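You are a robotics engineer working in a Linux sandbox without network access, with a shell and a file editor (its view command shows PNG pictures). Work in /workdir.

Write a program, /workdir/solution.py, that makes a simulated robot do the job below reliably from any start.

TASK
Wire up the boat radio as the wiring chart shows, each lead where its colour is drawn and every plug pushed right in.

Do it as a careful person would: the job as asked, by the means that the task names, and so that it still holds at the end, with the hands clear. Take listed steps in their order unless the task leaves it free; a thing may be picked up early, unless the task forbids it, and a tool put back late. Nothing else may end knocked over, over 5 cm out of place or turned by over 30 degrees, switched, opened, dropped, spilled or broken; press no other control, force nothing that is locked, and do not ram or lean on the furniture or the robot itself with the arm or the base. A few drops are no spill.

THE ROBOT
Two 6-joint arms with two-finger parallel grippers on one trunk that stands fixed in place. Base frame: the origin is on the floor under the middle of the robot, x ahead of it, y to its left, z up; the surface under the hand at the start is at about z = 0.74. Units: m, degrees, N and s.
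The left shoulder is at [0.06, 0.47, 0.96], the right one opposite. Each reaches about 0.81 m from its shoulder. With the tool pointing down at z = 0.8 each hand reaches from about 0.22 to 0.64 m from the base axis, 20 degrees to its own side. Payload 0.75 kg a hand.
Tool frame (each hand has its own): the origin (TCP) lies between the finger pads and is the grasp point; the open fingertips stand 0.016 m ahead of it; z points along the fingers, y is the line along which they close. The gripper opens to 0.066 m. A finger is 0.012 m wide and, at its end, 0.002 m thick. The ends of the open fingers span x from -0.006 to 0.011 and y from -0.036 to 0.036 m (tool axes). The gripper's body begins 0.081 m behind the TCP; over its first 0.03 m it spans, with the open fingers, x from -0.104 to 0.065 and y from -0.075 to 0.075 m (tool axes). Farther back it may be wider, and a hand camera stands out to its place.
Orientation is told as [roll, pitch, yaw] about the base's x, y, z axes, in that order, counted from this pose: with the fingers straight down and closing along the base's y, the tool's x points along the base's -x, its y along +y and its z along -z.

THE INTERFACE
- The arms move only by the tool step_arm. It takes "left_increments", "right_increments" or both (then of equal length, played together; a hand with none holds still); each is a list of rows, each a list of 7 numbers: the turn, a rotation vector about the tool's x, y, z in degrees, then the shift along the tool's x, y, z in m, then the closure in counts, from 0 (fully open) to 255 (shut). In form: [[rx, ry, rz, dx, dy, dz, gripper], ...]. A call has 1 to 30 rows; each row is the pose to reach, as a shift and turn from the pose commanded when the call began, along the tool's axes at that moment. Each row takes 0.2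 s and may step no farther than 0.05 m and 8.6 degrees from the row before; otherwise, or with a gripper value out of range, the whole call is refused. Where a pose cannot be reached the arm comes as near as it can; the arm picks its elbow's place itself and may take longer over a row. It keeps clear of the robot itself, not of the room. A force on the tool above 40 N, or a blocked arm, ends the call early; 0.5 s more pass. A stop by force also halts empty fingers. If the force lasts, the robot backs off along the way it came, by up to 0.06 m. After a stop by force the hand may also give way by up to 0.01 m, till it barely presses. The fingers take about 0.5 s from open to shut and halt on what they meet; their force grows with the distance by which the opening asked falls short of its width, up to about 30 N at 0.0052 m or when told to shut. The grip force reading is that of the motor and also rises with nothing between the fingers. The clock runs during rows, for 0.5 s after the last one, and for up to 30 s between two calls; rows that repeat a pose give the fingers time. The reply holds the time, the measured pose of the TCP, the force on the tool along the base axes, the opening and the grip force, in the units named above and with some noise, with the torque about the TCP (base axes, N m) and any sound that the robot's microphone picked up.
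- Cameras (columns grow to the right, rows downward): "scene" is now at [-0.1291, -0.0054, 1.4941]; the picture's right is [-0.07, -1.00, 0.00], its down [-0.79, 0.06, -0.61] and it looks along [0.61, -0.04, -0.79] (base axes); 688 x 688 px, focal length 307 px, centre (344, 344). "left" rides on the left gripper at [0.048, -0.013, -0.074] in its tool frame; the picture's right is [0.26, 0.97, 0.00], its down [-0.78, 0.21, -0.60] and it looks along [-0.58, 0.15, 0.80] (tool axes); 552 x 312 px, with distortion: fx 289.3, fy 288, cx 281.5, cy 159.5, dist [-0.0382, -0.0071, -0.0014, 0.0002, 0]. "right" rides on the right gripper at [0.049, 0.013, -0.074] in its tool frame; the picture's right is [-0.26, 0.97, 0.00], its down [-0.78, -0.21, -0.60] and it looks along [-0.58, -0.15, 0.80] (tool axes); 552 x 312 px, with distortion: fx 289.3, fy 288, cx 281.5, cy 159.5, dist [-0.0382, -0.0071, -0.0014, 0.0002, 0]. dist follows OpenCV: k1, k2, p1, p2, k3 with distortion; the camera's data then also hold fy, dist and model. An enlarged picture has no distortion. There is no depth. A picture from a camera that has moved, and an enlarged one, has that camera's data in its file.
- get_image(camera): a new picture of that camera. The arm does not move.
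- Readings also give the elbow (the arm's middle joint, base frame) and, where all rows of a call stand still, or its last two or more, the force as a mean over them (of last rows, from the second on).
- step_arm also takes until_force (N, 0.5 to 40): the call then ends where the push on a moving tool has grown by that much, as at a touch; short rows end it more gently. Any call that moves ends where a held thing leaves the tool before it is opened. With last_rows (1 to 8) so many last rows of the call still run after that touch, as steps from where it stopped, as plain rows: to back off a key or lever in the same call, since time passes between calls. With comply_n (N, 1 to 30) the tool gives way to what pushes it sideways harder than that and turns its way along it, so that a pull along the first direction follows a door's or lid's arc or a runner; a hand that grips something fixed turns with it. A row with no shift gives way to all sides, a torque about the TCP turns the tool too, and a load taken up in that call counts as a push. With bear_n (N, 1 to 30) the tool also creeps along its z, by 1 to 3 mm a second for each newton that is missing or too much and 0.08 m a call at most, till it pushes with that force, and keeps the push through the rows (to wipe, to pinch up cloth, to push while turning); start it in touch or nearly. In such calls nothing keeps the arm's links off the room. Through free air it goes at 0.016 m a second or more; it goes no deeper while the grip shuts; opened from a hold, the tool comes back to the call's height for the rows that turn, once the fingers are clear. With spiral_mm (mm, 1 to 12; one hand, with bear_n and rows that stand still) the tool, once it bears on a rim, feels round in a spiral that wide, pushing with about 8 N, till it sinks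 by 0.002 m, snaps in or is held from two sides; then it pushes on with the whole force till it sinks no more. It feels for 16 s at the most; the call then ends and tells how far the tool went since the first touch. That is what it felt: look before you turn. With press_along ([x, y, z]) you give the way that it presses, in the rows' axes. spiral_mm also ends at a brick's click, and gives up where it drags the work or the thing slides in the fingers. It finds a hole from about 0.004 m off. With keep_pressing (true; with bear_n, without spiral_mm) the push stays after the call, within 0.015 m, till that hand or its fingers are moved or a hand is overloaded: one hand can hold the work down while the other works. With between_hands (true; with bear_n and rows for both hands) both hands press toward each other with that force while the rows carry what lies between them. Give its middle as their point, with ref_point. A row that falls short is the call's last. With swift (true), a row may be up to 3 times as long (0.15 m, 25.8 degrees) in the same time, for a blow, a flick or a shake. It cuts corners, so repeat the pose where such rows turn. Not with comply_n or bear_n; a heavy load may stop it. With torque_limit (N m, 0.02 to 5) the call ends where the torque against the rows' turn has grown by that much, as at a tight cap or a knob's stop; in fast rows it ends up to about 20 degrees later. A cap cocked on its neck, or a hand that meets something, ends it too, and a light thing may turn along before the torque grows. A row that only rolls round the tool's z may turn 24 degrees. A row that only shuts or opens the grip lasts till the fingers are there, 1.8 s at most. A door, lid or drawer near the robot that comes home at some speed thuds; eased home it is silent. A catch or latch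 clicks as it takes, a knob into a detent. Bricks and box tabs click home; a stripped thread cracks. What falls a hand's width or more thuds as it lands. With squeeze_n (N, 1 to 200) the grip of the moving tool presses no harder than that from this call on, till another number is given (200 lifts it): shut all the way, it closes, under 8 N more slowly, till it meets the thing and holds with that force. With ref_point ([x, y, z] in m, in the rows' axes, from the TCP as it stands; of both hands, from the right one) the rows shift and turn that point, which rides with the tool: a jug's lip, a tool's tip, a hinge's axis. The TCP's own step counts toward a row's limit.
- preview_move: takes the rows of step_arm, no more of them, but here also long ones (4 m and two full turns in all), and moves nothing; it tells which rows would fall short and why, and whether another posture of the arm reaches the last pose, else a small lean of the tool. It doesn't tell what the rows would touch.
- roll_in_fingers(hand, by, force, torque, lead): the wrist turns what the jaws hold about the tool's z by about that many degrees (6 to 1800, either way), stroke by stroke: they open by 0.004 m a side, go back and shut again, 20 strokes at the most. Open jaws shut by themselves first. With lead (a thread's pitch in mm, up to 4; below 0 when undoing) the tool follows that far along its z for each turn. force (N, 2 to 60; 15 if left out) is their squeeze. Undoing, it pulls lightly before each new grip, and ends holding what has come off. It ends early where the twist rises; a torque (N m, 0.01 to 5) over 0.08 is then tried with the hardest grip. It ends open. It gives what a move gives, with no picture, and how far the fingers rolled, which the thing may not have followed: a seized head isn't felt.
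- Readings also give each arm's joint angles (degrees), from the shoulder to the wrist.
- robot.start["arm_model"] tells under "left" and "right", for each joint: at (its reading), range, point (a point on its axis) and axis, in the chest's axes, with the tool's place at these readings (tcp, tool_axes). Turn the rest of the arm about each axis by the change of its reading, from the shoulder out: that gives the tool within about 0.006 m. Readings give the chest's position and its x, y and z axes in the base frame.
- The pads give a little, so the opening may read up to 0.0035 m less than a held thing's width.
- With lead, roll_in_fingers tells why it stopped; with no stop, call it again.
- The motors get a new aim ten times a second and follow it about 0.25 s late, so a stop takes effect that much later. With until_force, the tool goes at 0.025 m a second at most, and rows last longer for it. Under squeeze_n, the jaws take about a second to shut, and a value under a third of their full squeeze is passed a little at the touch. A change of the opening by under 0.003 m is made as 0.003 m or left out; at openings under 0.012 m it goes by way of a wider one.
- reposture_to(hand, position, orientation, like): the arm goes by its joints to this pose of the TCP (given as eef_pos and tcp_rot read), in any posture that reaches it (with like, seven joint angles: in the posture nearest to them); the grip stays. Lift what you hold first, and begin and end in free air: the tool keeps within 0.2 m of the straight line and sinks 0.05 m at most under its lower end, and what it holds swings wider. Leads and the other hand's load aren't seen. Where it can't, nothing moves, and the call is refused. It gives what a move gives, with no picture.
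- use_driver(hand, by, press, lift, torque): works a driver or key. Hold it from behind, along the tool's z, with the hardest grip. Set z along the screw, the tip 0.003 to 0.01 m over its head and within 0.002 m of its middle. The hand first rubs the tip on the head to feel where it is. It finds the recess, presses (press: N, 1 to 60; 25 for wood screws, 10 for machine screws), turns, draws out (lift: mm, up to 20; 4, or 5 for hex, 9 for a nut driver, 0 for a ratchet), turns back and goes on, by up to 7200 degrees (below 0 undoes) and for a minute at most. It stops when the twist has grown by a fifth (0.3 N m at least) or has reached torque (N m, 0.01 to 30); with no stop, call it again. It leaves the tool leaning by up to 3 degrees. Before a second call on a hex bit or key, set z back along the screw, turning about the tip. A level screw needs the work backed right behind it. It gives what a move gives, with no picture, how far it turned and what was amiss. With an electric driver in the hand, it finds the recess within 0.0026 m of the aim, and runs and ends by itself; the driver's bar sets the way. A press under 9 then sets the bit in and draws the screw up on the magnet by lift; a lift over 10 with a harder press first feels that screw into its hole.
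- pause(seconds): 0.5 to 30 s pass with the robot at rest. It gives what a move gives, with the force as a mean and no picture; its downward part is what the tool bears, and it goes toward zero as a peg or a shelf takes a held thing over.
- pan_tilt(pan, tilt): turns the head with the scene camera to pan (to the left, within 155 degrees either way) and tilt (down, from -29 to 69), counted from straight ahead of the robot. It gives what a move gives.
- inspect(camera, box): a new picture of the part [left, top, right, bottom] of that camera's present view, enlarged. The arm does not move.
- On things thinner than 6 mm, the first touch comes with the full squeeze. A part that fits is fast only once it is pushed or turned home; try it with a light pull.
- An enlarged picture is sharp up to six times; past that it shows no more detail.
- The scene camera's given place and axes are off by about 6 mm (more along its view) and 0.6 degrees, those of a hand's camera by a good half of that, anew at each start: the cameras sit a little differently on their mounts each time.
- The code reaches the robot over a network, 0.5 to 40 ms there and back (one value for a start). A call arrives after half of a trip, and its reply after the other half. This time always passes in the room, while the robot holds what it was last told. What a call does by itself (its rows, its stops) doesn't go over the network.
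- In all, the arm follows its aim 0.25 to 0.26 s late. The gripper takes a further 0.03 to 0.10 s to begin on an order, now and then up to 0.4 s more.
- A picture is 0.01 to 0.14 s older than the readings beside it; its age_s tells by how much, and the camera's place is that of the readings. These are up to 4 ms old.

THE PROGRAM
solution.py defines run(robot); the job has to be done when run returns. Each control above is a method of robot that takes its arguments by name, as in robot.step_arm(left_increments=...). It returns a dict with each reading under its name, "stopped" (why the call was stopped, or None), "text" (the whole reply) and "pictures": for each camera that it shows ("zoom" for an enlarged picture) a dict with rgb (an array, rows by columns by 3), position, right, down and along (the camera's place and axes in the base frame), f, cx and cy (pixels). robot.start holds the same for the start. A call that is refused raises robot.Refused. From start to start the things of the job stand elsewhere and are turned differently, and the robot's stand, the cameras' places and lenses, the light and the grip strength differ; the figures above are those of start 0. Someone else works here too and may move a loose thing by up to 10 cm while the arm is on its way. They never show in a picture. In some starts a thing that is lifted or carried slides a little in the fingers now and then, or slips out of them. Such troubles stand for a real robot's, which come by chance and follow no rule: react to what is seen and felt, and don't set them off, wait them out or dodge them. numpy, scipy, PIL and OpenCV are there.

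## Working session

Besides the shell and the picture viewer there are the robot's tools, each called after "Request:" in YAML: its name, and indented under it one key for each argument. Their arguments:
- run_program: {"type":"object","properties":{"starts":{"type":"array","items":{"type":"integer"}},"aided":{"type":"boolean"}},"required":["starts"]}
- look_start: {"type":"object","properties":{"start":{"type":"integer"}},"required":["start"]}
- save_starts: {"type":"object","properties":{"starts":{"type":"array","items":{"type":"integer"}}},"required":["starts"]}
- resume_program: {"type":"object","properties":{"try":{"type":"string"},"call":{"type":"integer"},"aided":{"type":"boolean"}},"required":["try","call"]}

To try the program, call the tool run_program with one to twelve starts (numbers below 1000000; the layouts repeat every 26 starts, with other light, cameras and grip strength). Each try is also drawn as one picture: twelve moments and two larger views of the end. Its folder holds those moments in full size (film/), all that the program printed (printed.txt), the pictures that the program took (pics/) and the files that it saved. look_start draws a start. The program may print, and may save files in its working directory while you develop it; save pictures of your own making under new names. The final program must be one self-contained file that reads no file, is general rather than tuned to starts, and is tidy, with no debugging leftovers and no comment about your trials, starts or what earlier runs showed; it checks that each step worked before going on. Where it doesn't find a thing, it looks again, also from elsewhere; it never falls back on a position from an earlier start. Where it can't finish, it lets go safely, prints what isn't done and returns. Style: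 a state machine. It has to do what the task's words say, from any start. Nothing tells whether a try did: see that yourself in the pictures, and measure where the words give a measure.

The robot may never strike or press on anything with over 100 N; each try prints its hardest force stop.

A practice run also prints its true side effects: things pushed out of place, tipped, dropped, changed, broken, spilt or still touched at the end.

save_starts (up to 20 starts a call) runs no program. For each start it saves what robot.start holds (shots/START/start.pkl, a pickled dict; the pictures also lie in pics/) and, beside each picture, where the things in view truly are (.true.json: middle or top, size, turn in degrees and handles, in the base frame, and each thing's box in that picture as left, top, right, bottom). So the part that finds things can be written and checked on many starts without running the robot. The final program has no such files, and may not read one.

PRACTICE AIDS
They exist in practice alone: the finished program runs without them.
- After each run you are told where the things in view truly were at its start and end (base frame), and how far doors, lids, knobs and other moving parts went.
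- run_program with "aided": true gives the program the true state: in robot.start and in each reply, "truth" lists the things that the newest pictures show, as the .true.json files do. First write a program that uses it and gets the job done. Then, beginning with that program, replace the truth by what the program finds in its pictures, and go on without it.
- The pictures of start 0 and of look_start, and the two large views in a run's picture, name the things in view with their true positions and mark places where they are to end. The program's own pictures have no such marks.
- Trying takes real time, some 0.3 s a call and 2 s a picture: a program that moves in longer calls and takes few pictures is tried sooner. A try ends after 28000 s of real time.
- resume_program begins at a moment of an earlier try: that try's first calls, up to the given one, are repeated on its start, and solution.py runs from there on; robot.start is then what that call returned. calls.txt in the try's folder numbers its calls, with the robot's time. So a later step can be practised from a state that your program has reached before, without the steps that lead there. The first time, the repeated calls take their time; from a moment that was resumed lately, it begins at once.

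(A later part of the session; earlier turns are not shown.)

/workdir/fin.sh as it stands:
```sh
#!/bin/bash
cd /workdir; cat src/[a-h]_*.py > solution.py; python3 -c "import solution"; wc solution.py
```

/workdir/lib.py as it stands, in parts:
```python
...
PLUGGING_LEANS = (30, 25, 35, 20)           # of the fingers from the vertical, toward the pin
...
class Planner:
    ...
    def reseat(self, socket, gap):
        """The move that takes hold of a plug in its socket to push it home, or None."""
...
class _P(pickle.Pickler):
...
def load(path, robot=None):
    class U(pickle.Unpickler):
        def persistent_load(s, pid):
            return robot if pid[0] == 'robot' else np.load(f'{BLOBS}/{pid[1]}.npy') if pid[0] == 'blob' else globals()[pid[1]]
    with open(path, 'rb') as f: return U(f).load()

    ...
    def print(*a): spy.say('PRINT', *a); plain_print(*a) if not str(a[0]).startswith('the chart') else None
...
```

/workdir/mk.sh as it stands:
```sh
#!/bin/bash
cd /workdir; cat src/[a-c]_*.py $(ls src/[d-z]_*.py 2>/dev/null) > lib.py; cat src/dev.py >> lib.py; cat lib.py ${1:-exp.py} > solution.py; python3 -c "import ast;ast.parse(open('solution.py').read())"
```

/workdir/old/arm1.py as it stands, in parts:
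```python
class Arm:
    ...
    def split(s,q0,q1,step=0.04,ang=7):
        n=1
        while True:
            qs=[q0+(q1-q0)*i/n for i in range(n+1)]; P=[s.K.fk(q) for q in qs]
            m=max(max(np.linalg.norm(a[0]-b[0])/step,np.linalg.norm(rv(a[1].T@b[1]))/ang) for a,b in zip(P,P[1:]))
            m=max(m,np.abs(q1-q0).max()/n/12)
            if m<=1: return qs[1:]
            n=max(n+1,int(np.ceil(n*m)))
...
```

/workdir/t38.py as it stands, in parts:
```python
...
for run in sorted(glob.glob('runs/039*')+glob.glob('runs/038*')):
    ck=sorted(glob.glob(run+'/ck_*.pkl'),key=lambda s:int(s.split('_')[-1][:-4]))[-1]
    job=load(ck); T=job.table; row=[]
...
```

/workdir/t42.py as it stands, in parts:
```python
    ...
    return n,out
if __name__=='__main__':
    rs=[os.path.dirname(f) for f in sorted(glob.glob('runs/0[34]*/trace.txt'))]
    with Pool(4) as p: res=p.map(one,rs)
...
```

View /workdir/v/e70338.png

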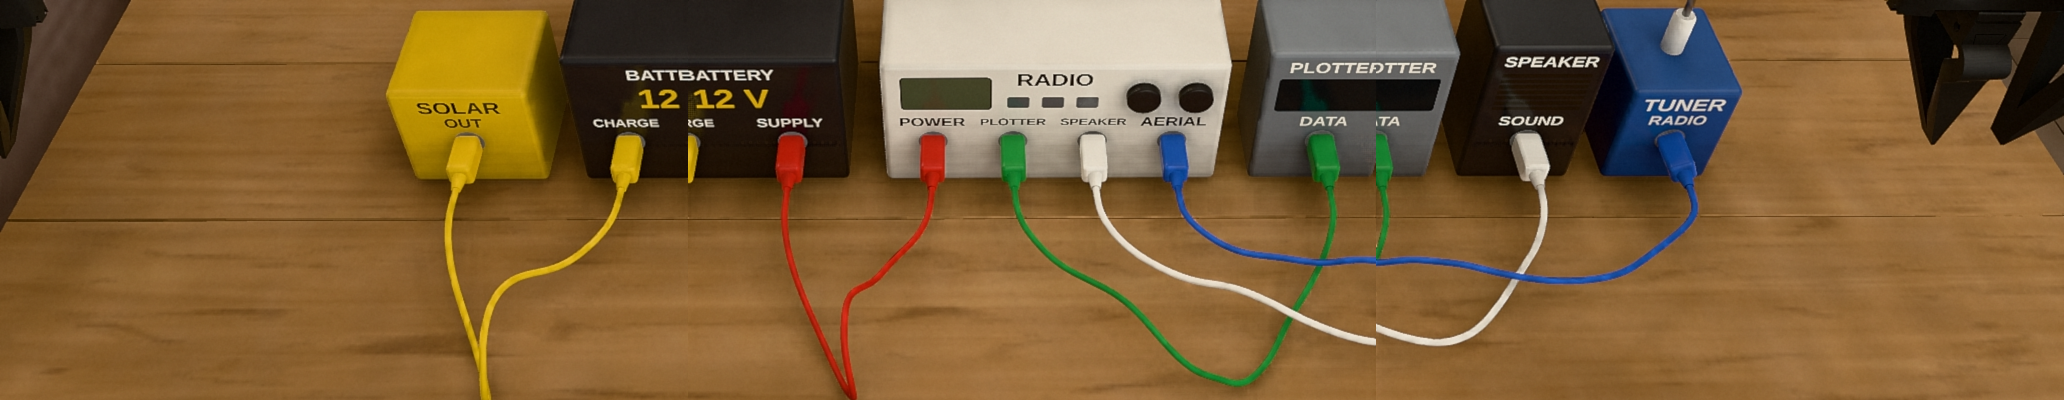

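Request:
run_program:
  starts: [80615,80642,80669,80696,80723,80750,80778,80805,80832,80859,80860,80887]

```text
start 80615: the program ran to its end; ended at 836 s after 529 calls; force stops 0; side effects: none; picture: runs/048_start80615/film.png
truly, at the start (base frame, m): yellow radio lead middle [0.332, 0.007, 0.743]; yellow radio plug middle [0.451, 0.024, 0.748], turned -106.0 degrees; yellow radio plug middle [0.425, -0.068, 0.748], turned -105.0 degrees; red radio lead middle [0.312, 0.175, 0.743]; red radio plug middle [0.432, 0.163, 0.748], turned -119.0 degrees; red radio plug middle [0.385, 0.08, 0.748], turned -119.0 degrees; green radio lead middle [0.296, 0.313, 0.743]; green radio plug middle [0.405, 0.364, 0.748], turned -88.0 degrees; green radio plug middle [0.407, 0.268, 0.748], turned -88.0 degrees; white radio lead middle [0.274, -0.392, 0.743]; white radio plug middle [0.382, -0.339, 0.748], turned -88.0 degrees; white radio plug middle [0.386, -0.435, 0.748], turned -88.0 degrees; blue radio lead middle [0.335, -0.13, 0.743]; blue radio plug middle [0.453, -0.148, 0.748], turned -122.0 degrees; blue radio plug middle [0.402, -0.23, 0.748], turned -122.0 degrees
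truly, at the end (base frame, m): yellow radio lead middle [0.398, 0.242, 0.76]; yellow radio plug middle [0.505, 0.295, 0.78], turned -90.0 degrees; yellow radio plug middle [0.505, 0.19, 0.78], turned -90.0 degrees; red radio lead middle [0.402, 0.071, 0.776]; red radio plug middle [0.505, 0.028, 0.78], turned -89.0 degrees; red radio plug middle [0.505, 0.12, 0.78], turned -90.0 degrees; green radio lead middle [0.419, -0.141, 0.772]; green radio plug middle [0.505, -0.225, 0.78], turned 97.0 degrees; green radio plug middle [0.505, -0.024, 0.78], turned -90.0 degrees; white radio lead middle [0.413, -0.195, 0.779]; white radio plug middle [0.505, -0.325, 0.78], turned 90.0 degrees; white radio plug middle [0.505, -0.076, 0.78], turned -90.0 degrees; blue radio lead middle [0.431, -0.277, 0.772]; blue radio plug middle [0.505, -0.42, 0.78], turned 90.0 degrees; blue radio plug middle [0.505, -0.128, 0.78], turned -90.0 degrees
the chart shows, from left to right: yellow, yellow, red, red, green, white, blue, green, white, blue
done: all ten plugs are right in

start 80642: the program ran to its end; ended at 843 s after 533 calls; force stops 0; side effects: none; picture: runs/048_start80642/film.png
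truly, at the start (base frame, m): yellow radio lead middle [0.321, -0.013, 0.743]; yellow radio plug middle [0.441, -0.021, 0.748], turned -118.0 degrees; yellow radio plug middle [0.397, -0.106, 0.748], turned -117.0 degrees; red radio lead middle [0.3, 0.134, 0.743]; red radio plug middle [0.418, 0.155, 0.748], turned -103.0 degrees; red radio plug middle [0.396, 0.062, 0.748], turned -103.0 degrees; green radio lead middle [0.378, 0.388, 0.743]; green radio plug middle [0.495, 0.358, 0.748], turned -128.0 degrees; green radio plug middle [0.435, 0.283, 0.748], turned -128.0 degrees; white radio lead middle [0.273, -0.428, 0.743]; white radio plug middle [0.343, -0.331, 0.748], turned -60.0 degrees; white radio plug middle [0.392, -0.414, 0.748], turned -60.0 degrees; blue radio lead middle [0.291, -0.223, 0.743]; blue radio plug middle [0.4, -0.174, 0.748], turned -89.0 degrees; blue radio plug middle [0.401, -0.27, 0.748], turned -89.0 degrees
truly, at the end (base frame, m): yellow radio lead middle [0.398, 0.245, 0.771]; yellow radio plug middle [0.505, 0.19, 0.78], turned -90.0 degrees; yellow radio plug middle [0.505, 0.295, 0.78], turned 90.0 degrees; red radio lead middle [0.397, 0.075, 0.771]; red radio plug middle [0.505, 0.028, 0.78], turned -90.0 degrees; red radio plug middle [0.505, 0.12, 0.78], turned 90.0 degrees; green radio lead middle [0.406, -0.12, 0.768]; green radio plug middle [0.505, -0.024, 0.78], turned -90.0 degrees; green radio plug middle [0.505, -0.225, 0.78], turned 90.0 degrees; white radio lead middle [0.415, -0.206, 0.777]; white radio plug middle [0.505, -0.325, 0.78], turned 90.0 degrees; white radio plug middle [0.505, -0.076, 0.78], turned -90.0 degrees; blue radio lead middle [0.429, -0.274, 0.763]; blue radio plug middle [0.505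, -0.128, 0.78], turned -90.0 degrees; blue radio plug middle [0.505, -0.42, 0.78], turned -90.0 degrees
the chart shows, from left to right: yellow, yellow, red, red, green, white, blue, green, white, blue
done: all ten plugs are right in

start 80669: the program ran to its end; ended at 882 s after 551 calls; force stops 0; side effects: none; picture: runs/048_start80669/film.png
truly, at the start (base frame, m): yellow radio lead middle [0.294, -0.045, 0.744]; yellow radio plug middle [0.41, -0.014, 0.748], turned -98.0 degrees; yellow radio plug middle [0.395, -0.109, 0.748], turned -98.0 degrees; red radio lead middle [0.365, 0.106, 0.743]; red radio plug middle [0.477, 0.148, 0.748], turned -93.0 degrees; red radio plug middle [0.472, 0.053, 0.748], turned -93.0 degrees; green radio lead middle [0.296, 0.239, 0.743]; green radio plug middle [0.401, 0.297, 0.748], turned -85.0 degrees; green radio plug middle [0.41, 0.202, 0.748], turned -85.0 degrees; white radio lead middle [0.277, -0.356, 0.743]; white radio plug middle [0.395, -0.334, 0.748], turned -103.0 degrees; white radio plug middle [0.373, -0.428, 0.748], turned -103.0 degrees; blue radio lead middle [0.349, -0.091, 0.743]; blue radio plug middle [0.468, -0.078, 0.748], turned -107.0 degrees; blue radio plug middle [0.44, -0.169, 0.748], turned -107.0 degrees
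truly, at the end (base frame, m): yellow radio lead middle [0.398, 0.245, 0.771]; yellow radio plug middle [0.504, 0.19, 0.78], turned -90.0 degrees; yellow radio plug middle [0.505, 0.295, 0.78], turned 90.0 degrees; red radio lead middle [0.397, 0.076, 0.771]; red radio plug middle [0.505, 0.028, 0.78], turned -90.0 degrees; red radio plug middle [0.505, 0.12, 0.78], turned 90.0 degrees; green radio lead middle [0.406, -0.131, 0.768]; green radio plug middle [0.505, -0.225, 0.78], turned 90.0 degrees; green radio plug middle [0.505, -0.024, 0.78], turned -90.0 degrees; white radio lead middle [0.413, -0.201, 0.769]; white radio plug middle [0.505, -0.325, 0.78], turned 90.0 degrees; white radio plug middle [0.505, -0.076, 0.78], turned 90.0 degrees; blue radio lead middle [0.43, -0.276, 0.77]; blue radio plug middle [0.505, -0.42, 0.78], turned 90.0 degrees; blue radio plug middle [0.505, -0.128, 0.78], turned -90.0 degrees
the chart shows, from left to right: yellow, yellow, red, red, green, white, blue, green, white, blue
take: the green plug sits badly in the fingers
done: all ten plugs are right in

start 80696: the program ran to its end; ended at 1089 s after 668 calls; force stops 0; side effects: none; picture: runs/048_start80696/film.png
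truly, at the start (base frame, m): yellow radio lead middle [0.364, 0.065, 0.745]; yellow radio plug middle [0.462, 0.109, 0.748], turned -95.0 degrees; yellow radio plug middle [0.484, 0.011, 0.748], turned -97.0 degrees; red radio lead middle [0.348, 0.056, 0.745]; red radio plug middle [0.476, 0.061, 0.748], turned -107.0 degrees; red radio plug middle [0.426, -0.023, 0.748], turned -108.0 degrees; green radio lead middle [0.331, 0.161, 0.746]; green radio plug middle [0.409, 0.253, 0.748], turned -63.0 degrees; green radio plug middle [0.449, 0.166, 0.748], turned -66.0 degrees; white radio lead middle [0.305, -0.249, 0.743]; white radio plug middle [0.422, -0.222, 0.748], turned -100.0 degrees; white radio plug middle [0.404, -0.316, 0.748], turned -100.0 degrees; blue radio lead middle [0.268, -0.122, 0.743]; blue radio plug middle [0.363, -0.049, 0.748], turned -76.0 degrees; blue radio plug middle [0.386, -0.142, 0.748], turned -76.0 degrees
truly, at the end (base frame, m): yellow radio lead middle [0.436, 0.25, 0.765]; yellow radio plug middle [0.505, 0.295, 0.78], turned -90.0 degrees; yellow radio plug middle [0.505, 0.19, 0.78], turned 90.0 degrees; red radio lead middle [0.398, 0.079, 0.772]; red radio plug middle [0.505, 0.028, 0.78], turned -90.0 degrees; red radio plug middle [0.505, 0.12, 0.78], turned 90.0 degrees; green radio lead middle [0.406, -0.131, 0.772]; green radio plug middle [0.505, -0.225, 0.78], turned 90.0 degrees; green radio plug middle [0.505, -0.024, 0.78], turned -90.0 degrees; white radio lead middle [0.416, -0.2, 0.759]; white radio plug middle [0.505, -0.076, 0.78], turned -90.0 degrees; white radio plug middle [0.505, -0.325, 0.78], turned -90.0 degrees; blue radio lead middle [0.431, -0.276, 0.779]; blue radio plug middle [0.505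, -0.42, 0.78], turned 90.0 degrees; blue radio plug middle [0.505, -0.128, 0.78], turned -90.0 degrees
the chart shows, from left to right: yellow, yellow, red, red, green, white, blue, green, white, blue
done: all ten plugs are right in

start 80723: the program ran to its end; ended at 1337 s after 839 calls; force stops 1, the hardest at 43 N; side effects: none; picture: runs/048_start80723/film.png
truly, at the start (base frame, m): yellow radio lead middle [0.349, 0.108, 0.751]; yellow radio plug middle [0.468, 0.105, 0.748], turned -117.0 degrees; yellow radio plug middle [0.424, 0.02, 0.748], turned -117.0 degrees; red radio lead middle [0.255, 0.116, 0.744]; red radio plug middle [0.373, 0.14, 0.748], turned -101.0 degrees; red radio plug middle [0.352, 0.047, 0.748], turned -101.0 degrees; green radio lead middle [0.259, 0.139, 0.743]; green radio plug middle [0.357, 0.199, 0.748], turned -84.0 degrees; green radio plug middle [0.378, 0.104, 0.748], turned -84.0 degrees; white radio lead middle [0.304, -0.287, 0.743]; white radio plug middle [0.402, -0.219, 0.748], turned -79.0 degrees; white radio plug middle [0.421, -0.313, 0.748], turned -79.0 degrees; blue radio lead middle [0.255, -0.102, 0.743]; blue radio plug middle [0.372, -0.076, 0.748], turned -101.0 degrees; blue radio plug middle [0.353, -0.17, 0.748], turned -101.0 degrees
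truly, at the end (base frame, m): yellow radio lead middle [0.402, 0.247, 0.772]; yellow radio plug middle [0.505, 0.295, 0.78], turned -90.0 degrees; yellow radio plug middle [0.505, 0.19, 0.78], turned 90.0 degrees; red radio lead middle [0.397, 0.074, 0.76]; red radio plug middle [0.505, 0.12, 0.78], turned -90.0 degrees; red radio plug middle [0.505, 0.028, 0.78], turned -90.0 degrees; green radio lead middle [0.407, -0.126, 0.77]; green radio plug middle [0.505, -0.024, 0.78], turned 90.0 degrees; green radio plug middle [0.502, -0.226, 0.779], turned 39.0 degrees; white radio lead middle [0.482, -0.202, 0.776]; white radio plug middle [0.505, -0.325, 0.78], turned 90.0 degrees; white radio plug middle [0.505, -0.076, 0.78], turned -74.0 degrees; blue radio lead middle [0.43, -0.274, 0.761]; blue radio plug middle [0.505, -0.128, 0.78], turned -90.0 degrees; blue radio plug middle [0.505, -0.42, 0.78], turned -90.0 degrees
the chart shows, from left to right: yellow, yellow, red, red, green, white, blue, green, white, blue
not done: green in socket 8

start 80750: the program ran to its end; ended at 1123 s after 702 calls; force stops 0; side effects: none; picture: runs/048_start80750/film.png
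truly, at the start (base frame, m): yellow radio lead middle [0.326, -0.034, 0.744]; yellow radio plug middle [0.43, 0.023, 0.748], turned -83.0 degrees; yellow radio plug middle [0.44, -0.073, 0.748], turned -86.0 degrees; red radio lead middle [0.252, -0.035, 0.743]; red radio plug middle [0.34, 0.047, 0.748], turned -70.0 degrees; red radio plug middle [0.372, -0.044, 0.748], turned -70.0 degrees; green radio lead middle [0.273, 0.212, 0.743]; green radio plug middle [0.354, 0.301, 0.748], turned -66.0 degrees; green radio plug middle [0.393, 0.213, 0.748], turned -66.0 degrees; white radio lead middle [0.319, -0.382, 0.743]; white radio plug middle [0.429, -0.334, 0.748], turned -90.0 degrees; white radio plug middle [0.429, -0.43, 0.748], turned -90.0 degrees; blue radio lead middle [0.25, -0.11, 0.746]; blue radio plug middle [0.368, -0.127, 0.748], turned -126.0 degrees; blue radio plug middle [0.315, -0.211, 0.748], turned -118.0 degrees
truly, at the end (base frame, m): yellow radio lead middle [0.413, 0.213, 0.77]; yellow radio plug middle [0.505, 0.19, 0.78], turned -90.0 degrees; yellow radio plug middle [0.505, 0.295, 0.78], turned 63.0 degrees; red radio lead middle [0.397, 0.073, 0.764]; red radio plug middle [0.505, 0.028, 0.78], turned 90.0 degrees; red radio plug middle [0.505, 0.12, 0.78], turned 90.0 degrees; green radio lead middle [0.406, -0.125, 0.759]; green radio plug middle [0.505, -0.024, 0.78], turned -90.0 degrees; green radio plug middle [0.505, -0.225, 0.78], turned -90.0 degrees; white radio lead middle [0.415, -0.2, 0.767]; white radio plug middle [0.505, -0.325, 0.78], turned 90.0 degrees; white radio plug middle [0.505, -0.076, 0.78], turned -90.0 degrees; blue radio lead middle [0.43, -0.274, 0.762]; blue radio plug middle [0.505, -0.128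, 0.78], turned -90.0 degrees; blue radio plug middle [0.505, -0.42, 0.78], turned -90.0 degrees
the chart shows, from left to right: yellow, yellow, red, red, green, white, blue, green, white, blue
take_cord: the red cord is not in the fingers
take_cord: the red cord is not in the fingers
done: all ten plugs are right in

start 80778: the program ran to its end; ended at 1158 s after 703 calls; force stops 0; side effects: none; picture: runs/048_start80778/film.png
truly, at the start (base frame, m): yellow radio lead middle [0.334, -0.152, 0.743]; yellow radio plug middle [0.444, -0.105, 0.748], turned -90.0 degrees; yellow radio plug middle [0.443, -0.201, 0.748], turned -90.0 degrees; red radio lead middle [0.293, 0.112, 0.743]; red radio plug middle [0.395, 0.175, 0.748], turned -82.0 degrees; red radio plug middle [0.408, 0.08, 0.748], turned -82.0 degrees; green radio lead middle [0.292, 0.292, 0.743]; green radio plug middle [0.404, 0.335, 0.748], turned -93.0 degrees; green radio plug middle [0.399, 0.239, 0.748], turned -93.0 degrees; white radio lead middle [0.359, -0.433, 0.743]; white radio plug middle [0.441, -0.346, 0.748], turned -67.0 degrees; white radio plug middle [0.479, -0.435, 0.748], turned -67.0 degrees; blue radio lead middle [0.273, -0.242, 0.744]; blue radio plug middle [0.377, -0.177, 0.748], turned -82.0 degrees; blue radio plug middle [0.387, -0.276, 0.748], turned -82.0 degrees
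truly, at the end (base frame, m): yellow radio lead middle [0.397, 0.242, 0.763]; yellow radio plug middle [0.505, 0.19, 0.78], turned 90.0 degrees; yellow radio plug middle [0.505, 0.295, 0.78], turned 90.0 degrees; red radio lead middle [0.398, 0.075, 0.771]; red radio plug middle [0.505, 0.028, 0.78], turned -90.0 degrees; red radio plug middle [0.505, 0.12, 0.78], turned 90.0 degrees; green radio lead middle [0.407, -0.131, 0.764]; green radio plug middle [0.505, -0.225, 0.78], turned 90.0 degrees; green radio plug middle [0.505, -0.024, 0.78], turned -90.0 degrees; white radio lead middle [0.415, -0.205, 0.776]; white radio plug middle [0.505, -0.325, 0.78], turned 90.0 degrees; white radio plug middle [0.505, -0.076, 0.78], turned -90.0 degrees; blue radio lead middle [0.428, -0.273, 0.767]; blue radio plug middle [0.505, -0.128, 0.78], turned -90.0 degrees; blue radio plug middle [0.505, -0.42, 0.78], turned -90.0 degrees
the chart shows, from left to right: yellow, yellow, red, red, green, white, blue, green, white, blue
done: all ten plugs are right in

start 80805: the program ran to its end; ended at 1073 s after 684 calls; force stops 0; side effects: none; picture: runs/048_start80805/film.png
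truly, at the start (base frame, m): yellow radio lead middle [0.343, 0.203, 0.744]; yellow radio plug middle [0.468, 0.199, 0.748], turned -114.0 degrees; yellow radio plug middle [0.416, 0.114, 0.748], turned -111.0 degrees; red radio lead middle [0.356, 0.216, 0.743]; red radio plug middle [0.464, 0.261, 0.748], turned -94.0 degrees; red radio plug middle [0.466, 0.164, 0.748], turned -90.0 degrees; green radio lead middle [0.308, 0.362, 0.743]; green radio plug middle [0.414, 0.418, 0.748], turned -86.0 degrees; green radio plug middle [0.421, 0.322, 0.748], turned -86.0 degrees; white radio lead middle [0.358, -0.314, 0.743]; white radio plug middle [0.471, -0.273, 0.748], turned -94.0 degrees; white radio plug middle [0.464, -0.369, 0.748], turned -94.0 degrees; blue radio lead middle [0.299, -0.04, 0.743]; blue radio plug middle [0.419, -0.052, 0.748], turned -119.0 degrees; blue radio plug middle [0.372, -0.136, 0.748], turned -119.0 degrees
truly, at the end (base frame, m): yellow radio lead middle [0.398, 0.342, 0.76]; yellow radio plug middle [0.505, 0.395, 0.78], turned -90.0 degrees; yellow radio plug middle [0.505, 0.29, 0.78], turned -90.0 degrees; red radio lead middle [0.402, 0.172, 0.775]; red radio plug middle [0.505, 0.128, 0.78], turned -101.0 degrees; red radio plug middle [0.505, 0.22, 0.78], turned -90.0 degrees; green radio lead middle [0.416, -0.039, 0.771]; green radio plug middle [0.505, -0.125, 0.78], turned 100.0 degrees; green radio plug middle [0.505, 0.076, 0.78], turned -90.0 degrees; white radio lead middle [0.413, -0.095, 0.783]; white radio plug middle [0.505, -0.225, 0.78], turned 90.0 degrees; white radio plug middle [0.505, 0.024, 0.78], turned 90.0 degrees; blue radio lead middle [0.431, -0.177, 0.773]; blue radio plug middle [0.505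, -0.32, 0.78], turned 90.0 degrees; blue radio plug middle [0.505, -0.028, 0.78], turned -90.0 degrees
the chart shows, from left to right: yellow, yellow, red, red, green, white, blue, green, white, blue
take: the blue plug sits badly in the fingers
done: all ten plugs are right in

start 80832: the program ran to its end; ended at 988 s after 613 calls; force stops 0; side effects: none; picture: runs/048_start80832/film.png
truly, at the start (base frame, m): yellow radio lead middle [0.29, -0.068, 0.743]; yellow radio plug middle [0.402, -0.024, 0.748], turned -92.0 degrees; yellow radio plug middle [0.398, -0.12, 0.748], turned -92.0 degrees; red radio lead middle [0.275, 0.068, 0.743]; red radio plug middle [0.38, 0.126, 0.748], turned -85.0 degrees; red radio plug middle [0.388, 0.03, 0.748], turned -85.0 degrees; green radio lead middle [0.289, 0.263, 0.743]; green radio plug middle [0.405, 0.295, 0.748], turned -98.0 degrees; green radio plug middle [0.392, 0.2, 0.748], turned -98.0 degrees; white radio lead middle [0.374, -0.354, 0.743]; white radio plug middle [0.489, -0.386, 0.748], turned -129.0 degrees; white radio plug middle [0.429, -0.461, 0.748], turned -129.0 degrees; blue radio lead middle [0.364, -0.18, 0.743]; blue radio plug middle [0.478, -0.141, 0.748], turned -95.0 degrees; blue radio plug middle [0.47, -0.237, 0.748], turned -95.0 degrees
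truly, at the end (base frame, m): yellow radio lead middle [0.398, 0.245, 0.771]; yellow radio plug middle [0.505, 0.19, 0.78], turned -90.0 degrees; yellow radio plug middle [0.505, 0.295, 0.78], turned 90.0 degrees; red radio lead middle [0.397, 0.072, 0.76]; red radio plug middle [0.505, 0.12, 0.78], turned -90.0 degrees; red radio plug middle [0.505, 0.028, 0.78], turned -90.0 degrees; green radio lead middle [0.406, -0.13, 0.771]; green radio plug middle [0.505, -0.024, 0.78], turned 90.0 degrees; green radio plug middle [0.505, -0.225, 0.78], turned -90.0 degrees; white radio lead middle [0.416, -0.206, 0.781]; white radio plug middle [0.505, -0.325, 0.78], turned 90.0 degrees; white radio plug middle [0.505, -0.076, 0.78], turned -90.0 degrees; blue radio lead middle [0.43, -0.276, 0.772]; blue radio plug middle [0.505, -0.42, 0.78], turned 90.0 degrees; blue radio plug middle [0.505, -0.128, 0.78], turned -90.0 degrees
the chart shows, from left to right: yellow, yellow, red, red, green, white, blue, green, white, blue
done: all ten plugs are right in

start 80859: the program ran to its end; ended at 430 s after 278 calls; force stops 0; side effects: none; picture: runs/048_start80859/film.png
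truly, at the start (base frame, m): yellow radio lead middle [0.273, -0.009, 0.743]; yellow radio plug middle [0.392, 0.009, 0.748], turned -105.0 degrees; yellow radio plug middle [0.367, -0.084, 0.748], turned -105.0 degrees; red radio lead middle [0.34, 0.108, 0.743]; red radio plug middle [0.435, 0.181, 0.748], turned -76.0 degrees; red radio plug middle [0.458, 0.088, 0.748], turned -76.0 degrees; green radio lead middle [0.25, 0.254, 0.743]; green radio plug middle [0.354, 0.313, 0.748], turned -84.0 degrees; green radio plug middle [0.364, 0.218, 0.748], turned -84.0 degrees; white radio lead middle [0.367, -0.42, 0.743]; white radio plug middle [0.481, -0.383, 0.748], turned -95.0 degrees; white radio plug middle [0.472, -0.479, 0.748], turned -95.0 degrees; blue radio lead middle [0.279, -0.161, 0.743]; blue radio plug middle [0.397, -0.14, 0.748], turned -104.0 degrees; blue radio plug middle [0.374, -0.234, 0.748], turned -104.0 degrees
truly, at the end (base frame, m): yellow radio lead middle [0.273, -0.009, 0.743]; yellow radio plug middle [0.392, 0.009, 0.748], turned -105.0 degrees; yellow radio plug middle [0.367, -0.084, 0.748], turned -105.0 degrees; red radio lead middle [0.398, 0.075, 0.771]; red radio plug middle [0.505, 0.028, 0.78], turned -90.0 degrees; red radio plug middle [0.505, 0.12, 0.78], turned 90.0 degrees; green radio lead middle [0.268, 0.335, 0.746]; green radio plug middle [0.301, 0.179, 0.748], turned 30.0 degrees; green radio plug middle [0.403, 0.417, 0.748], turned 101.0 degrees; white radio lead middle [0.271, -0.481, 0.743]; white radio plug middle [0.314, -0.366, 0.748], turned -49.0 degrees; white radio plug middle [0.41, -0.502, 0.748], turned -100.0 degrees; blue radio lead middle [0.43, -0.275, 0.76]; blue radio plug middle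 [0.505, -0.128, 0.78], turned -90.0 degrees; blue radio plug middle [0.503, -0.421, 0.779], turned -90.0 degrees
the chart shows, from left to right: yellow, yellow, red, red, green, white, blue, green, white, blue
not done: yellow in socket 1, yellow in socket 2, green in socket 5, white in socket 6, green in socket 8, white in socket 9, blue in socket 10

start 80860: the program ran to its end; ended at 1048 s after 674 calls; force stops 0; side effects: none; picture: runs/048_start80860/film.png
truly, at the start (base frame, m): yellow radio lead middle [0.357, -0.187, 0.751]; yellow radio plug middle [0.45, -0.119, 0.748], turned -76.0 degrees; yellow radio plug middle [0.473, -0.212, 0.748], turned -76.0 degrees; red radio lead middle [0.321, 0.059, 0.743]; red radio plug middle [0.44, 0.043, 0.748], turned -122.0 degrees; red radio plug middle [0.39, -0.039, 0.748], turned -122.0 degrees; green radio lead middle [0.363, 0.349, 0.743]; green radio plug middle [0.481, 0.373, 0.748], turned -102.0 degrees; green radio plug middle [0.461, 0.279, 0.748], turned -102.0 degrees; white radio lead middle [0.365, -0.393, 0.743]; white radio plug middle [0.485, -0.392, 0.748], turned -113.0 degrees; white radio plug middle [0.448, -0.48, 0.748], turned -113.0 degrees; blue radio lead middle [0.261, -0.165, 0.743]; blue radio plug middle [0.375, -0.128, 0.748], turned -96.0 degrees; blue radio plug middle [0.366, -0.224, 0.748], turned -96.0 degrees
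truly, at the end (base frame, m): yellow radio lead middle [0.399, 0.246, 0.773]; yellow radio plug middle [0.505, 0.19, 0.78], turned -90.0 degrees; yellow radio plug middle [0.505, 0.295, 0.78], turned 90.0 degrees; red radio lead middle [0.402, 0.076, 0.776]; red radio plug middle [0.505, 0.028, 0.78], turned -90.0 degrees; red radio plug middle [0.505, 0.12, 0.78], turned 48.0 degrees; green radio lead middle [0.406, -0.13, 0.768]; green radio plug middle [0.505, -0.225, 0.78], turned 90.0 degrees; green radio plug middle [0.505, -0.024, 0.78], turned -90.0 degrees; white radio lead middle [0.414, -0.2, 0.766]; white radio plug middle [0.505, -0.076, 0.78], turned -90.0 degrees; white radio plug middle [0.505, -0.325, 0.78], turned -90.0 degrees; blue radio lead middle [0.43, -0.276, 0.768]; blue radio plug middle [0.505, -0.42, 0.78], turned 90.0 degrees; blue radio plug middle [0.505, -0.128, 0.78], turned -90.0 degrees
the chart shows, from left to right: yellow, yellow, red, red, green, white, blue, green, white, blue
done: all ten plugs are right in

start 80887: the program ran to its end; ended at 951 s after 601 calls; force stops 0; side effects: none; picture: runs/048_start80887/film.png
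truly, at the start (base frame, m): yellow radio lead middle [0.3, -0.035, 0.744]; yellow radio plug middle [0.418, -0.021, 0.748], turned -107.0 degrees; yellow radio plug middle [0.391, -0.113, 0.748], turned -106.0 degrees; red radio lead middle [0.284, 0.052, 0.743]; red radio plug middle [0.402, 0.032, 0.748], turned -123.0 degrees; red radio plug middle [0.35, -0.048, 0.748], turned -123.0 degrees; green radio lead middle [0.352, 0.154, 0.743]; green radio plug middle [0.435, 0.241, 0.748], turned -67.0 degrees; green radio plug middle [0.472, 0.152, 0.748], turned -67.0 degrees; white radio lead middle [0.247, -0.364, 0.743]; white radio plug middle [0.356, -0.314, 0.748], turned -89.0 degrees; white radio plug middle [0.358, -0.41, 0.748], turned -89.0 degrees; blue radio lead middle [0.331, -0.152, 0.743]; blue radio plug middle [0.453, -0.164, 0.748], turned -121.0 degrees; blue radio plug middle [0.403, -0.246, 0.748], turned -121.0 degrees
truly, at the end (base frame, m): yellow radio lead middle [0.398, 0.248, 0.77]; yellow radio plug middle [0.505, 0.19, 0.78], turned -90.0 degrees; yellow radio plug middle [0.505, 0.295, 0.78], turned 90.0 degrees; red radio lead middle [0.397, 0.075, 0.76]; red radio plug middle [0.505, 0.12, 0.78], turned -90.0 degrees; red radio plug middle [0.505, 0.028, 0.78], turned -90.0 degrees; green radio lead middle [0.416, -0.137, 0.774]; green radio plug middle [0.505, -0.024, 0.78], turned 92.0 degrees; green radio plug middle [0.505, -0.225, 0.78], turned 90.0 degrees; white radio lead middle [0.414, -0.196, 0.766]; white radio plug middle [0.505, -0.076, 0.78], turned -90.0 degrees; white radio plug middle [0.505, -0.325, 0.78], turned -90.0 degrees; blue radio lead middle [0.431, -0.276, 0.767]; blue radio plug middle [0.505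, -0.42, 0.78], turned 90.0 degrees; blue radio plug middle [0.505, -0.128, 0.78], turned -90.0 degrees
the chart shows, from left to right: yellow, yellow, red, red, green, white, blue, green, white, blue
take: the yellow plug sits badly in the fingers
done: all ten plugs are right in
```

```bash
cd /workdir; sed -n 200,280p runs/048_start80859/calls.txt | awk '{printf "%s:%s:%s ", $1,$2,substr($4,1,4)} END{print ""}'; echo; sed -n 640,840p runs/048_start80723/calls.txt | awk '{printf "%s:%s ", $1,substr($4,1,1)} END{print ""}'; python3 -c "
import cv2,glob,numpy as np
f=sorted(glob.glob('runs/048_start80723/pics/*_zoom.png')); f=[x for x in f if cv2.imread(x).shape[0]==688][-3:]
g=sorted(glob.glob('runs/048_start80859/pics/*_zoom.png')); g=[x for x in g if cv2.imread(x).shape[0]==688][-3:]
cv2.imwrite('v/fail.png',np.vstack([np.hstack([cv2.imread(x)[:400] for x in h[1:]]) for h in (f,g)]))"
```

```text
200:319.7:step 201:321.0:step 202:322.2:step 203:324.7:step 204:326.0:step 205:327.4:step 206:328.9:step 207:330.4:step 208:333.6:step 209:333.6:insp 210:333.6:insp 211:333.7:insp 212:337.9:step 213:339.3:step 214:339.3:get_ 215:340.6:step 216:342.2:step 217:343.3:step 218:343.3:get_ 219:345.9:step 220:348.4:step 221:351.0:step 222:352.3:step 223:353.6:step 224:355.2:step 225:356.7:step 226:358.0:step 227:359.2:step 228:361.7:step 229:364.2:step 230:365.6:step 231:366.9:step 232:368.4:step 233:370.0:step 234:373.1:step 235:373.1:insp 236:373.2:insp 237:373.2:insp 238:378.0:step 239:379.3:step 240:379.4:get_ 241:380.7:step 242:382.1:step 243:383.6:step 244:384.7:step 245:384.7:get_ 246:386.3:step 247:389.7:step 248:389.7:get_ 249:391.3:step 250:392.8:step 251:392.8:get_ 252:394.5:step 253:396.1:step 254:397.8:step 255:399.7:step 256:402.3:step 257:404.8:step 258:407.4:step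 259:409.9:step 260:411.2:step 261:412.6:step 262:414.1:step 263:415.2:step 264:417.7:step 265:420.3:step 266:421.4:step 267:422.9:step 268:424.5:step 269:427.4:step 270:427.4:insp 271:427.5:insp 272:427.5:insp 273:428.6:insp 274:428.6:insp 275:428.6:insp 276:429.7:insp 277:429.7:insp 278:429.8:insp 

640:s 641:s 642:s 643:s 644:s 645:s 646:s 647:s 648:i 649:i 650:i 651:s 652:s 653:g 654:s 655:s 656:s 657:s 658:s 659:g 660:s 661:s 662:s 663:s 664:s 665:s 666:g 667:s 668:s 669:g 670:s 671:s 672:s 673:s 674:s 675:s 676:s 677:s 678:s 679:s 680:s 681:s 682:s 683:s 684:s 685:s 686:s 687:s 688:s 689:s 690:s 691:s 692:s 693:s 694:s 695:i 696:i 697:i 698:s 699:s 700:g 701:s 702:s 703:s 704:s 705:g 706:s 707:s 708:g 709:s 710:s 711:g 712:s 713:s 714:s 715:s 716:s 717:s 718:s 719:s 720:s 721:s 722:s 723:s 724:s 725:s 726:s 727:s 728:s 729:s 730:s 731:s 732:i 733:i 734:i 735:s 736:s 737:g 738:s 739:s 740:s 741:s 742:g 743:s 744:s 745:s 746:s 747:s 748:s 749:s 750:s 751:s 752:s 753:s 754:s 755:s 756:s 757:i 758:i 759:i 760:s 761:s 762:g 763:s 764:s 765:s 766:s 767:s 768:s 769:g 770:s 771:s 772:s 773:s 774:s 775:s 776:s 777:s 778:s 779:s 780:s 781:s 782:s 783:s 784:s 785:i 786:i 787:i 788:s 789:s 790:g 791:s 792:s 793:s 794:g 795:s 796:s 797:s 798:s 799:s 800:s 801:s 802:s 803:s 804:s 805:s 806:s 807:s 808:s 809:s 810:s 811:i 812:i 813:i 814:s 815:s 816:g 817:s 818:s 819:s 820:g 821:s 822:s 823:s 824:s 825:s 826:s 827:s 828:s 829:s 830:s 831:s 832:s 833:s 834:s 835:s 836:s 837:i 838:i 839:i 
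```

View /workdir/v/fail.png

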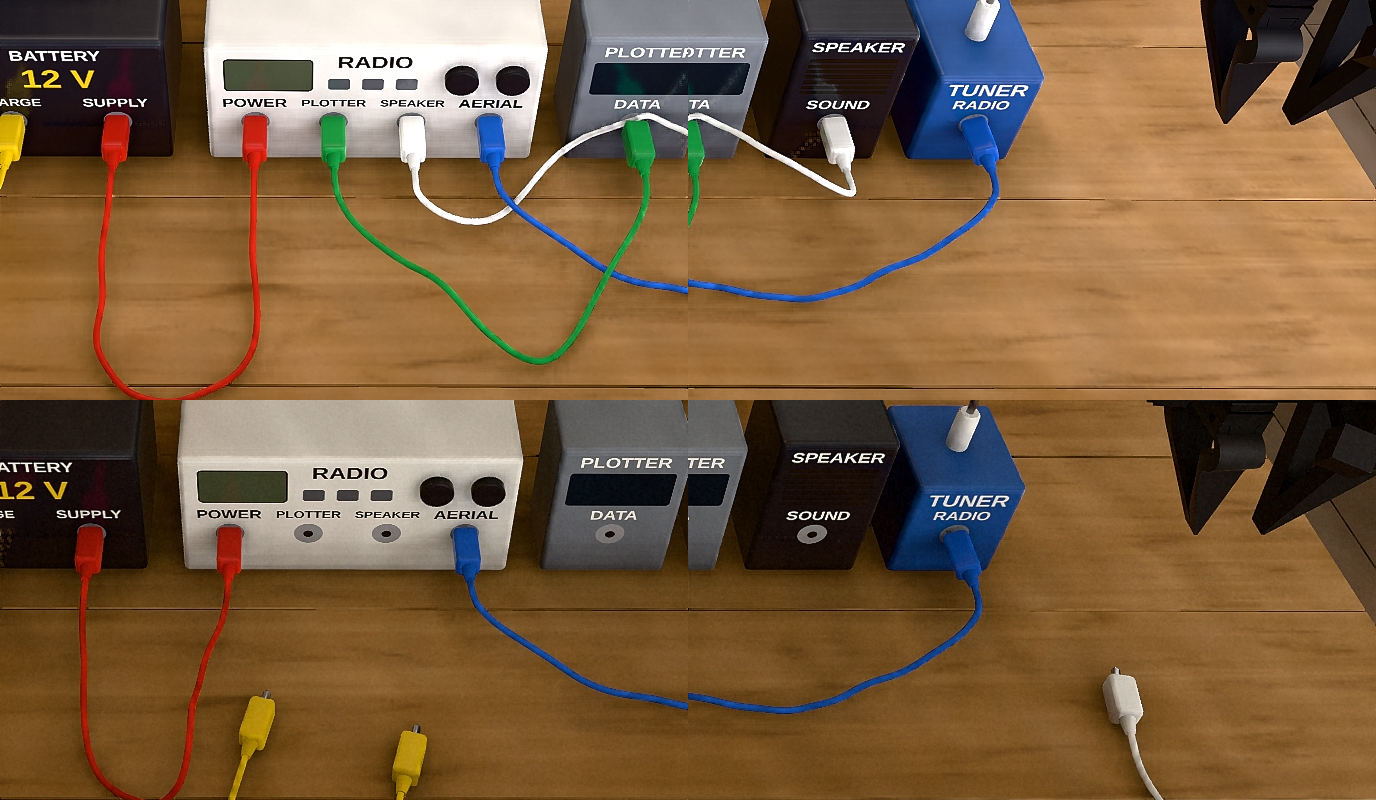

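```bash
cd /workdir && ./mk.sh && ./fin.sh && cat > t44.py <<'E'
import sys,glob,os; sys.path.insert(0,'.')
from lib import *
from multiprocessing import Pool
def one(r):
    f=sorted(glob.glob(r+'/ck_*.pkl'),key=lambda s:int(s.split('_')[-1][:-4]))
    if not f: return None
    try: job=load(f[0]); P=job.planner
    except Exception as e: return None
    if P is None: return None
    out=[]
    for k in range(10):
        ms=[P.reseat(k,g) for g in (0.0005,0.002)]
        if any(m is None or m.cost>1.5 for m in ms): out.append((k,[None if m is None else (round(m.cost,1),round(np.degrees(np.arccos(-m.grip.R[2,2])))) for m in ms]))
    return r[5:],int(r.split('start')[1])%26,out,[round(min(P.entries[a,k,l] for a in job.arms.values() for l in PLUGGING_LEANS),1) for k in range(10)]
if __name__=='__main__':
    rs=[os.path.dirname(f) for f in sorted(glob.glob('runs/0[34]*/trace.txt'))]
    with Pool(4) as p: res=[x for x in p.map(one,rs) if x]
    print(len(res))
    for x in res:
        if x[2] or max(x[3])>1.2: print(*[str(y).replace('np.float64','') for y in x])
E
python3 t44.py; python3 - <<'E'
import cv2,glob,numpy as np,os
r='runs/048_start80723/pics/'
f=[x for x in sorted(glob.glob(r+'*.png')) if 690<=int(os.path.basename(x)[:3])<=790 and x.endswith('png')]
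print([os.path.basename(x)[:-4] for x in f])
E
```

```text
 1887 11800 98566 solution.py
65
030_start107 3 [(9, [None, None])] [0.2, 0.0, 0.0, 0.0, 0.0, 0.0, 0.0, 0.0, 0.2, 1.0]
030_start134 4 [(9, [None, None])] [0.2, 0.0, 0.0, 0.0, 0.0, 0.0, 0.0, 0.0, 0.2, 1.0]
030_start161 5 [(9, [None, None])] [0.2, 0.0, 0.0, 0.0, 0.0, 0.0, 0.0, 0.0, 0.2, 1.0]
030_start26 0 [(9, [None, None])] [0.2, 0.0, 0.0, 0.0, 0.0, 0.0, 0.0, 0.0, 0.2, 1.0]
030_start53 1 [(9, [None, None])] [0.2, 0.0, 0.0, 0.0, 0.0, 0.0, 0.0, 0.0, 0.2, 1.0]
030_start80 2 [(9, [None, None])] [0.2, 0.0, 0.0, 0.0, 0.0, 0.0, 0.0, 0.0, 0.2, 1.0]
031_start161 5 [(9, [None, None])] [0.2, 0.0, 0.0, 0.0, 0.0, 0.0, 0.0, 0.0, 0.2, 1.0]
032_start32 6 [(9, [None, None])] [0.2, 0.0, 0.0, 0.0, 0.0, 0.0, 0.0, 0.0, 0.2, 1.0]
032_start33 7 [(9, [None, None])] [0.2, 0.0, 0.0, 0.0, 0.0, 0.0, 0.0, 0.0, 0.2, 1.0]
032_start34 8 [(9, [None, None])] [0.2, 0.0, 0.0, 0.0, 0.0, 0.0, 0.0, 0.0, 0.2, 1.0]
032_start35 9 [(9, [None, None])] [0.2, 0.0, 0.0, 0.0, 0.0, 0.0, 0.0, 0.0, 0.2, 1.0]
032_start36 10 [(9, [None, None])] [0.2, 0.0, 0.0, 0.0, 0.0, 0.0, 0.0, 0.0, 0.2, 1.0]
032_start37 11 [(9, [None, None])] [0.2, 0.0, 0.0, 0.0, 0.0, 0.0, 0.0, 0.0, 0.2, 1.0]
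033_start112 8 [(9, [None, None])] [0.2, 0.0, 0.0, 0.0, 0.0, 0.0, 0.0, 0.0, 0.2, 1.0]
033_start139 9 [(9, [None, None])] [0.2, 0.0, 0.0, 0.0, 0.0, 0.0, 0.0, 0.0, 0.2, 1.0]
033_start166 10 [(9, [None, None])] [0.2, 0.0, 0.0, 0.0, 0.0, 0.0, 0.0, 0.0, 0.2, 1.0]
033_start193 11 [(9, [None, None])] [0.2, 0.0, 0.0, 0.0, 0.0, 0.0, 0.0, 0.0, 0.2, 1.0]
033_start247 13 [(9, [None, None])] [0.2, 0.0, 0.0, 0.0, 0.0, 0.0, 0.0, 0.0, 0.2, 1.0]
033_start274 14 [(9, [None, None])] [0.2, 0.0, 0.0, 0.0, 0.0, 0.0, 0.0, 0.0, 0.2, 1.0]
033_start301 15 [(9, [None, None])] [0.2, 0.0, 0.0, 0.0, 0.0, 0.0, 0.0, 0.0, 0.2, 1.0]
033_start328 16 [(9, [None, None])] [0.2, 0.0, 0.0, 0.0, 0.0, 0.0, 0.0, 0.0, 0.2, 1.0]
033_start355 17 [(9, [None, None])] [0.2, 0.0, 0.0, 0.0, 0.0, 0.0, 0.0, 0.0, 0.2, 1.0]
033_start58 6 [(9, [None, None])] [0.2, 0.0, 0.0, 0.0, 0.0, 0.0, 0.0, 0.0, 0.2, 1.0]
033_start85 7 [(9, [None, None])] [0.2, 0.0, 0.0, 0.0, 0.0, 0.0, 0.0, 0.0, 0.2, 1.0]
034_start1001 13 [(9, [None, None])] [0.2, 0.0, 0.0, 0.0, 0.0, 0.0, 0.0, 0.0, 0.2, 1.0]
034_start10011 1 [(9, [None, None])] [0.2, 0.0, 0.0, 0.0, 0.0, 0.0, 0.0, 0.0, 0.2, 1.0]
034_start11012 14 [(9, [None, None])] [0.2, 0.0, 0.0, 0.0, 0.0, 0.0, 0.0, 0.0, 0.2, 1.0]
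034_start2002 0 [(9, [None, None])] [0.2, 0.0, 0.0, 0.0, 0.0, 0.0, 0.0, 0.0, 0.2, 1.0]
034_start220 12 [(9, [None, None])] [0.2, 0.0, 0.0, 0.0, 0.0, 0.0, 0.0, 0.0, 0.2, 1.0]
034_start3007 17 [(9, [None, None])] [0.2, 0.0, 0.0, 0.0, 0.0, 0.0, 0.0, 0.0, 0.2, 1.0]
034_start4010 6 [(9, [None, None])] [0.2, 0.0, 0.0, 0.0, 0.0, 0.0, 0.0, 0.0, 0.2, 1.0]
034_start5011 19 [(9, [None, None])] [0.2, 0.0, 0.0, 0.0, 0.0, 0.0, 0.0, 0.0, 0.2, 1.0]
034_start6011 5 [(9, [None, None])] [0.2, 0.0, 0.0, 0.0, 0.0, 0.0, 0.0, 0.0, 0.2, 1.0]
034_start7012 18 [(9, [None, None])] [0.2, 0.0, 0.0, 0.0, 0.0, 0.0, 0.0, 0.0, 0.2, 1.0]
034_start8011 3 [(9, [None, None])] [0.2, 0.0, 0.0, 0.0, 0.0, 0.0, 0.0, 0.0, 0.2, 1.0]
034_start9012 16 [(9, [None, None])] [0.2, 0.0, 0.0, 0.0, 0.0, 0.0, 0.0, 0.0, 0.2, 1.0]
036_start19 19 [(9, [None, None])] [0.2, 0.0, 0.0, 0.0, 0.0, 0.0, 0.0, 0.0, 0.2, 1.0]
036_start2767 11 [(9, [None, None])] [0.2, 0.0, 0.0, 0.0, 0.0, 0.0, 0.0, 0.0, 0.2, 1.0]
038_start11012 14 [(9, [None, None])] [0.2, 0.0, 0.0, 0.0, 0.0, 0.0, 0.0, 0.0, 0.2, 1.0]
038_start139 9 [(9, [None, None])] [0.2, 0.0, 0.0, 0.0, 0.0, 0.0, 0.0, 0.0, 0.2, 1.0]
038_start2767 11 [(9, [None, None])] [0.2, 0.0, 0.0, 0.0, 0.0, 0.0, 0.0, 0.0, 0.2, 1.0]
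038_start7012 18 [(9, [None, None])] [0.2, 0.0, 0.0, 0.0, 0.0, 0.0, 0.0, 0.0, 0.2, 1.0]
039_start30005 1 [(9, [None, None])] [0.2, 0.0, 0.0, 0.0, 0.0, 0.0, 0.0, 0.0, 0.2, 1.0]
039_start30033 3 [(9, [None, None])] [0.2, 0.0, 0.0, 0.0, 0.0, 0.0, 0.0, 0.0, 0.2, 1.0]
039_start30060 4 [(9, [None, None])] [0.2, 0.0, 0.0, 0.0, 0.0, 0.0, 0.0, 0.0, 0.2, 1.0]
039_start30088 6 [(9, [None, None])] [0.2, 0.0, 0.0, 0.0, 0.0, 0.0, 0.0, 0.0, 0.2, 1.0]
039_start30115 7 [(9, [None, None])] [0.2, 0.0, 0.0, 0.0, 0.0, 0.0, 0.0, 0.0, 0.2, 1.0]
039_start30142 8 [(9, [None, None])] [0.2, 0.0, 0.0, 0.0, 0.0, 0.0, 0.0, 0.0, 0.2, 1.0]
039_start30170 10 [(9, [None, None])] [0.2, 0.0, 0.0, 0.0, 0.0, 0.0, 0.0, 0.0, 0.2, 1.0]
039_start30198 12 [(9, [None, None])] [0.2, 0.0, 0.0, 0.0, 0.0, 0.0, 0.0, 0.0, 0.2, 1.0]
039_start30225 13 [(9, [None, None])] [0.2, 0.0, 0.0, 0.0, 0.0, 0.0, 0.0, 0.0, 0.2, 1.0]
039_start30254 16 [(9, [None, None])] [0.2, 0.0, 0.0, 0.0, 0.0, 0.0, 0.0, 0.0, 0.2, 1.0]
039_start30281 17 [(9, [None, None])] [0.2, 0.0, 0.0, 0.0, 0.0, 0.0, 0.0, 0.0, 0.2, 1.0]
039_start30308 18 [(9, [None, None])] [0.2, 0.0, 0.0, 0.0, 0.0, 0.0, 0.0, 0.0, 0.2, 1.0]
040_start30281 17 [(9, [None, None])] [0.2, 0.0, 0.0, 0.0, 0.0, 0.0, 0.0, 0.0, 0.2, 1.0]
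043_start46 20 [(9, [None, None])] [0.2, 0.0, 0.0, 0.0, 0.0, 0.0, 0.0, 0.0, 0.2, 1.0]
043_start50 24 [(9, [None, None])] [0.2, 0.0, 0.0, 0.0, 0.0, 0.0, 0.0, 0.0, 0.2, 1.0]
046_start21 21 [(9, [None, None])] [0.2, 0.0, 0.0, 0.0, 0.0, 0.0, 0.0, 0.0, 0.2, 1.0]
046_start60029 21 [(9, [None, None])] [0.2, 0.0, 0.0, 0.0, 0.0, 0.0, 0.0, 0.0, 0.2, 1.0]
['702_zoom', '703_zoom', '704_zoom', '707_left', '714_left', '721_left', '724_left', '751_zoom', '752_zoom', '753_zoom', '756_left', '761_left', '764_left', '767_left', '789_zoom', '790_zoom']
```

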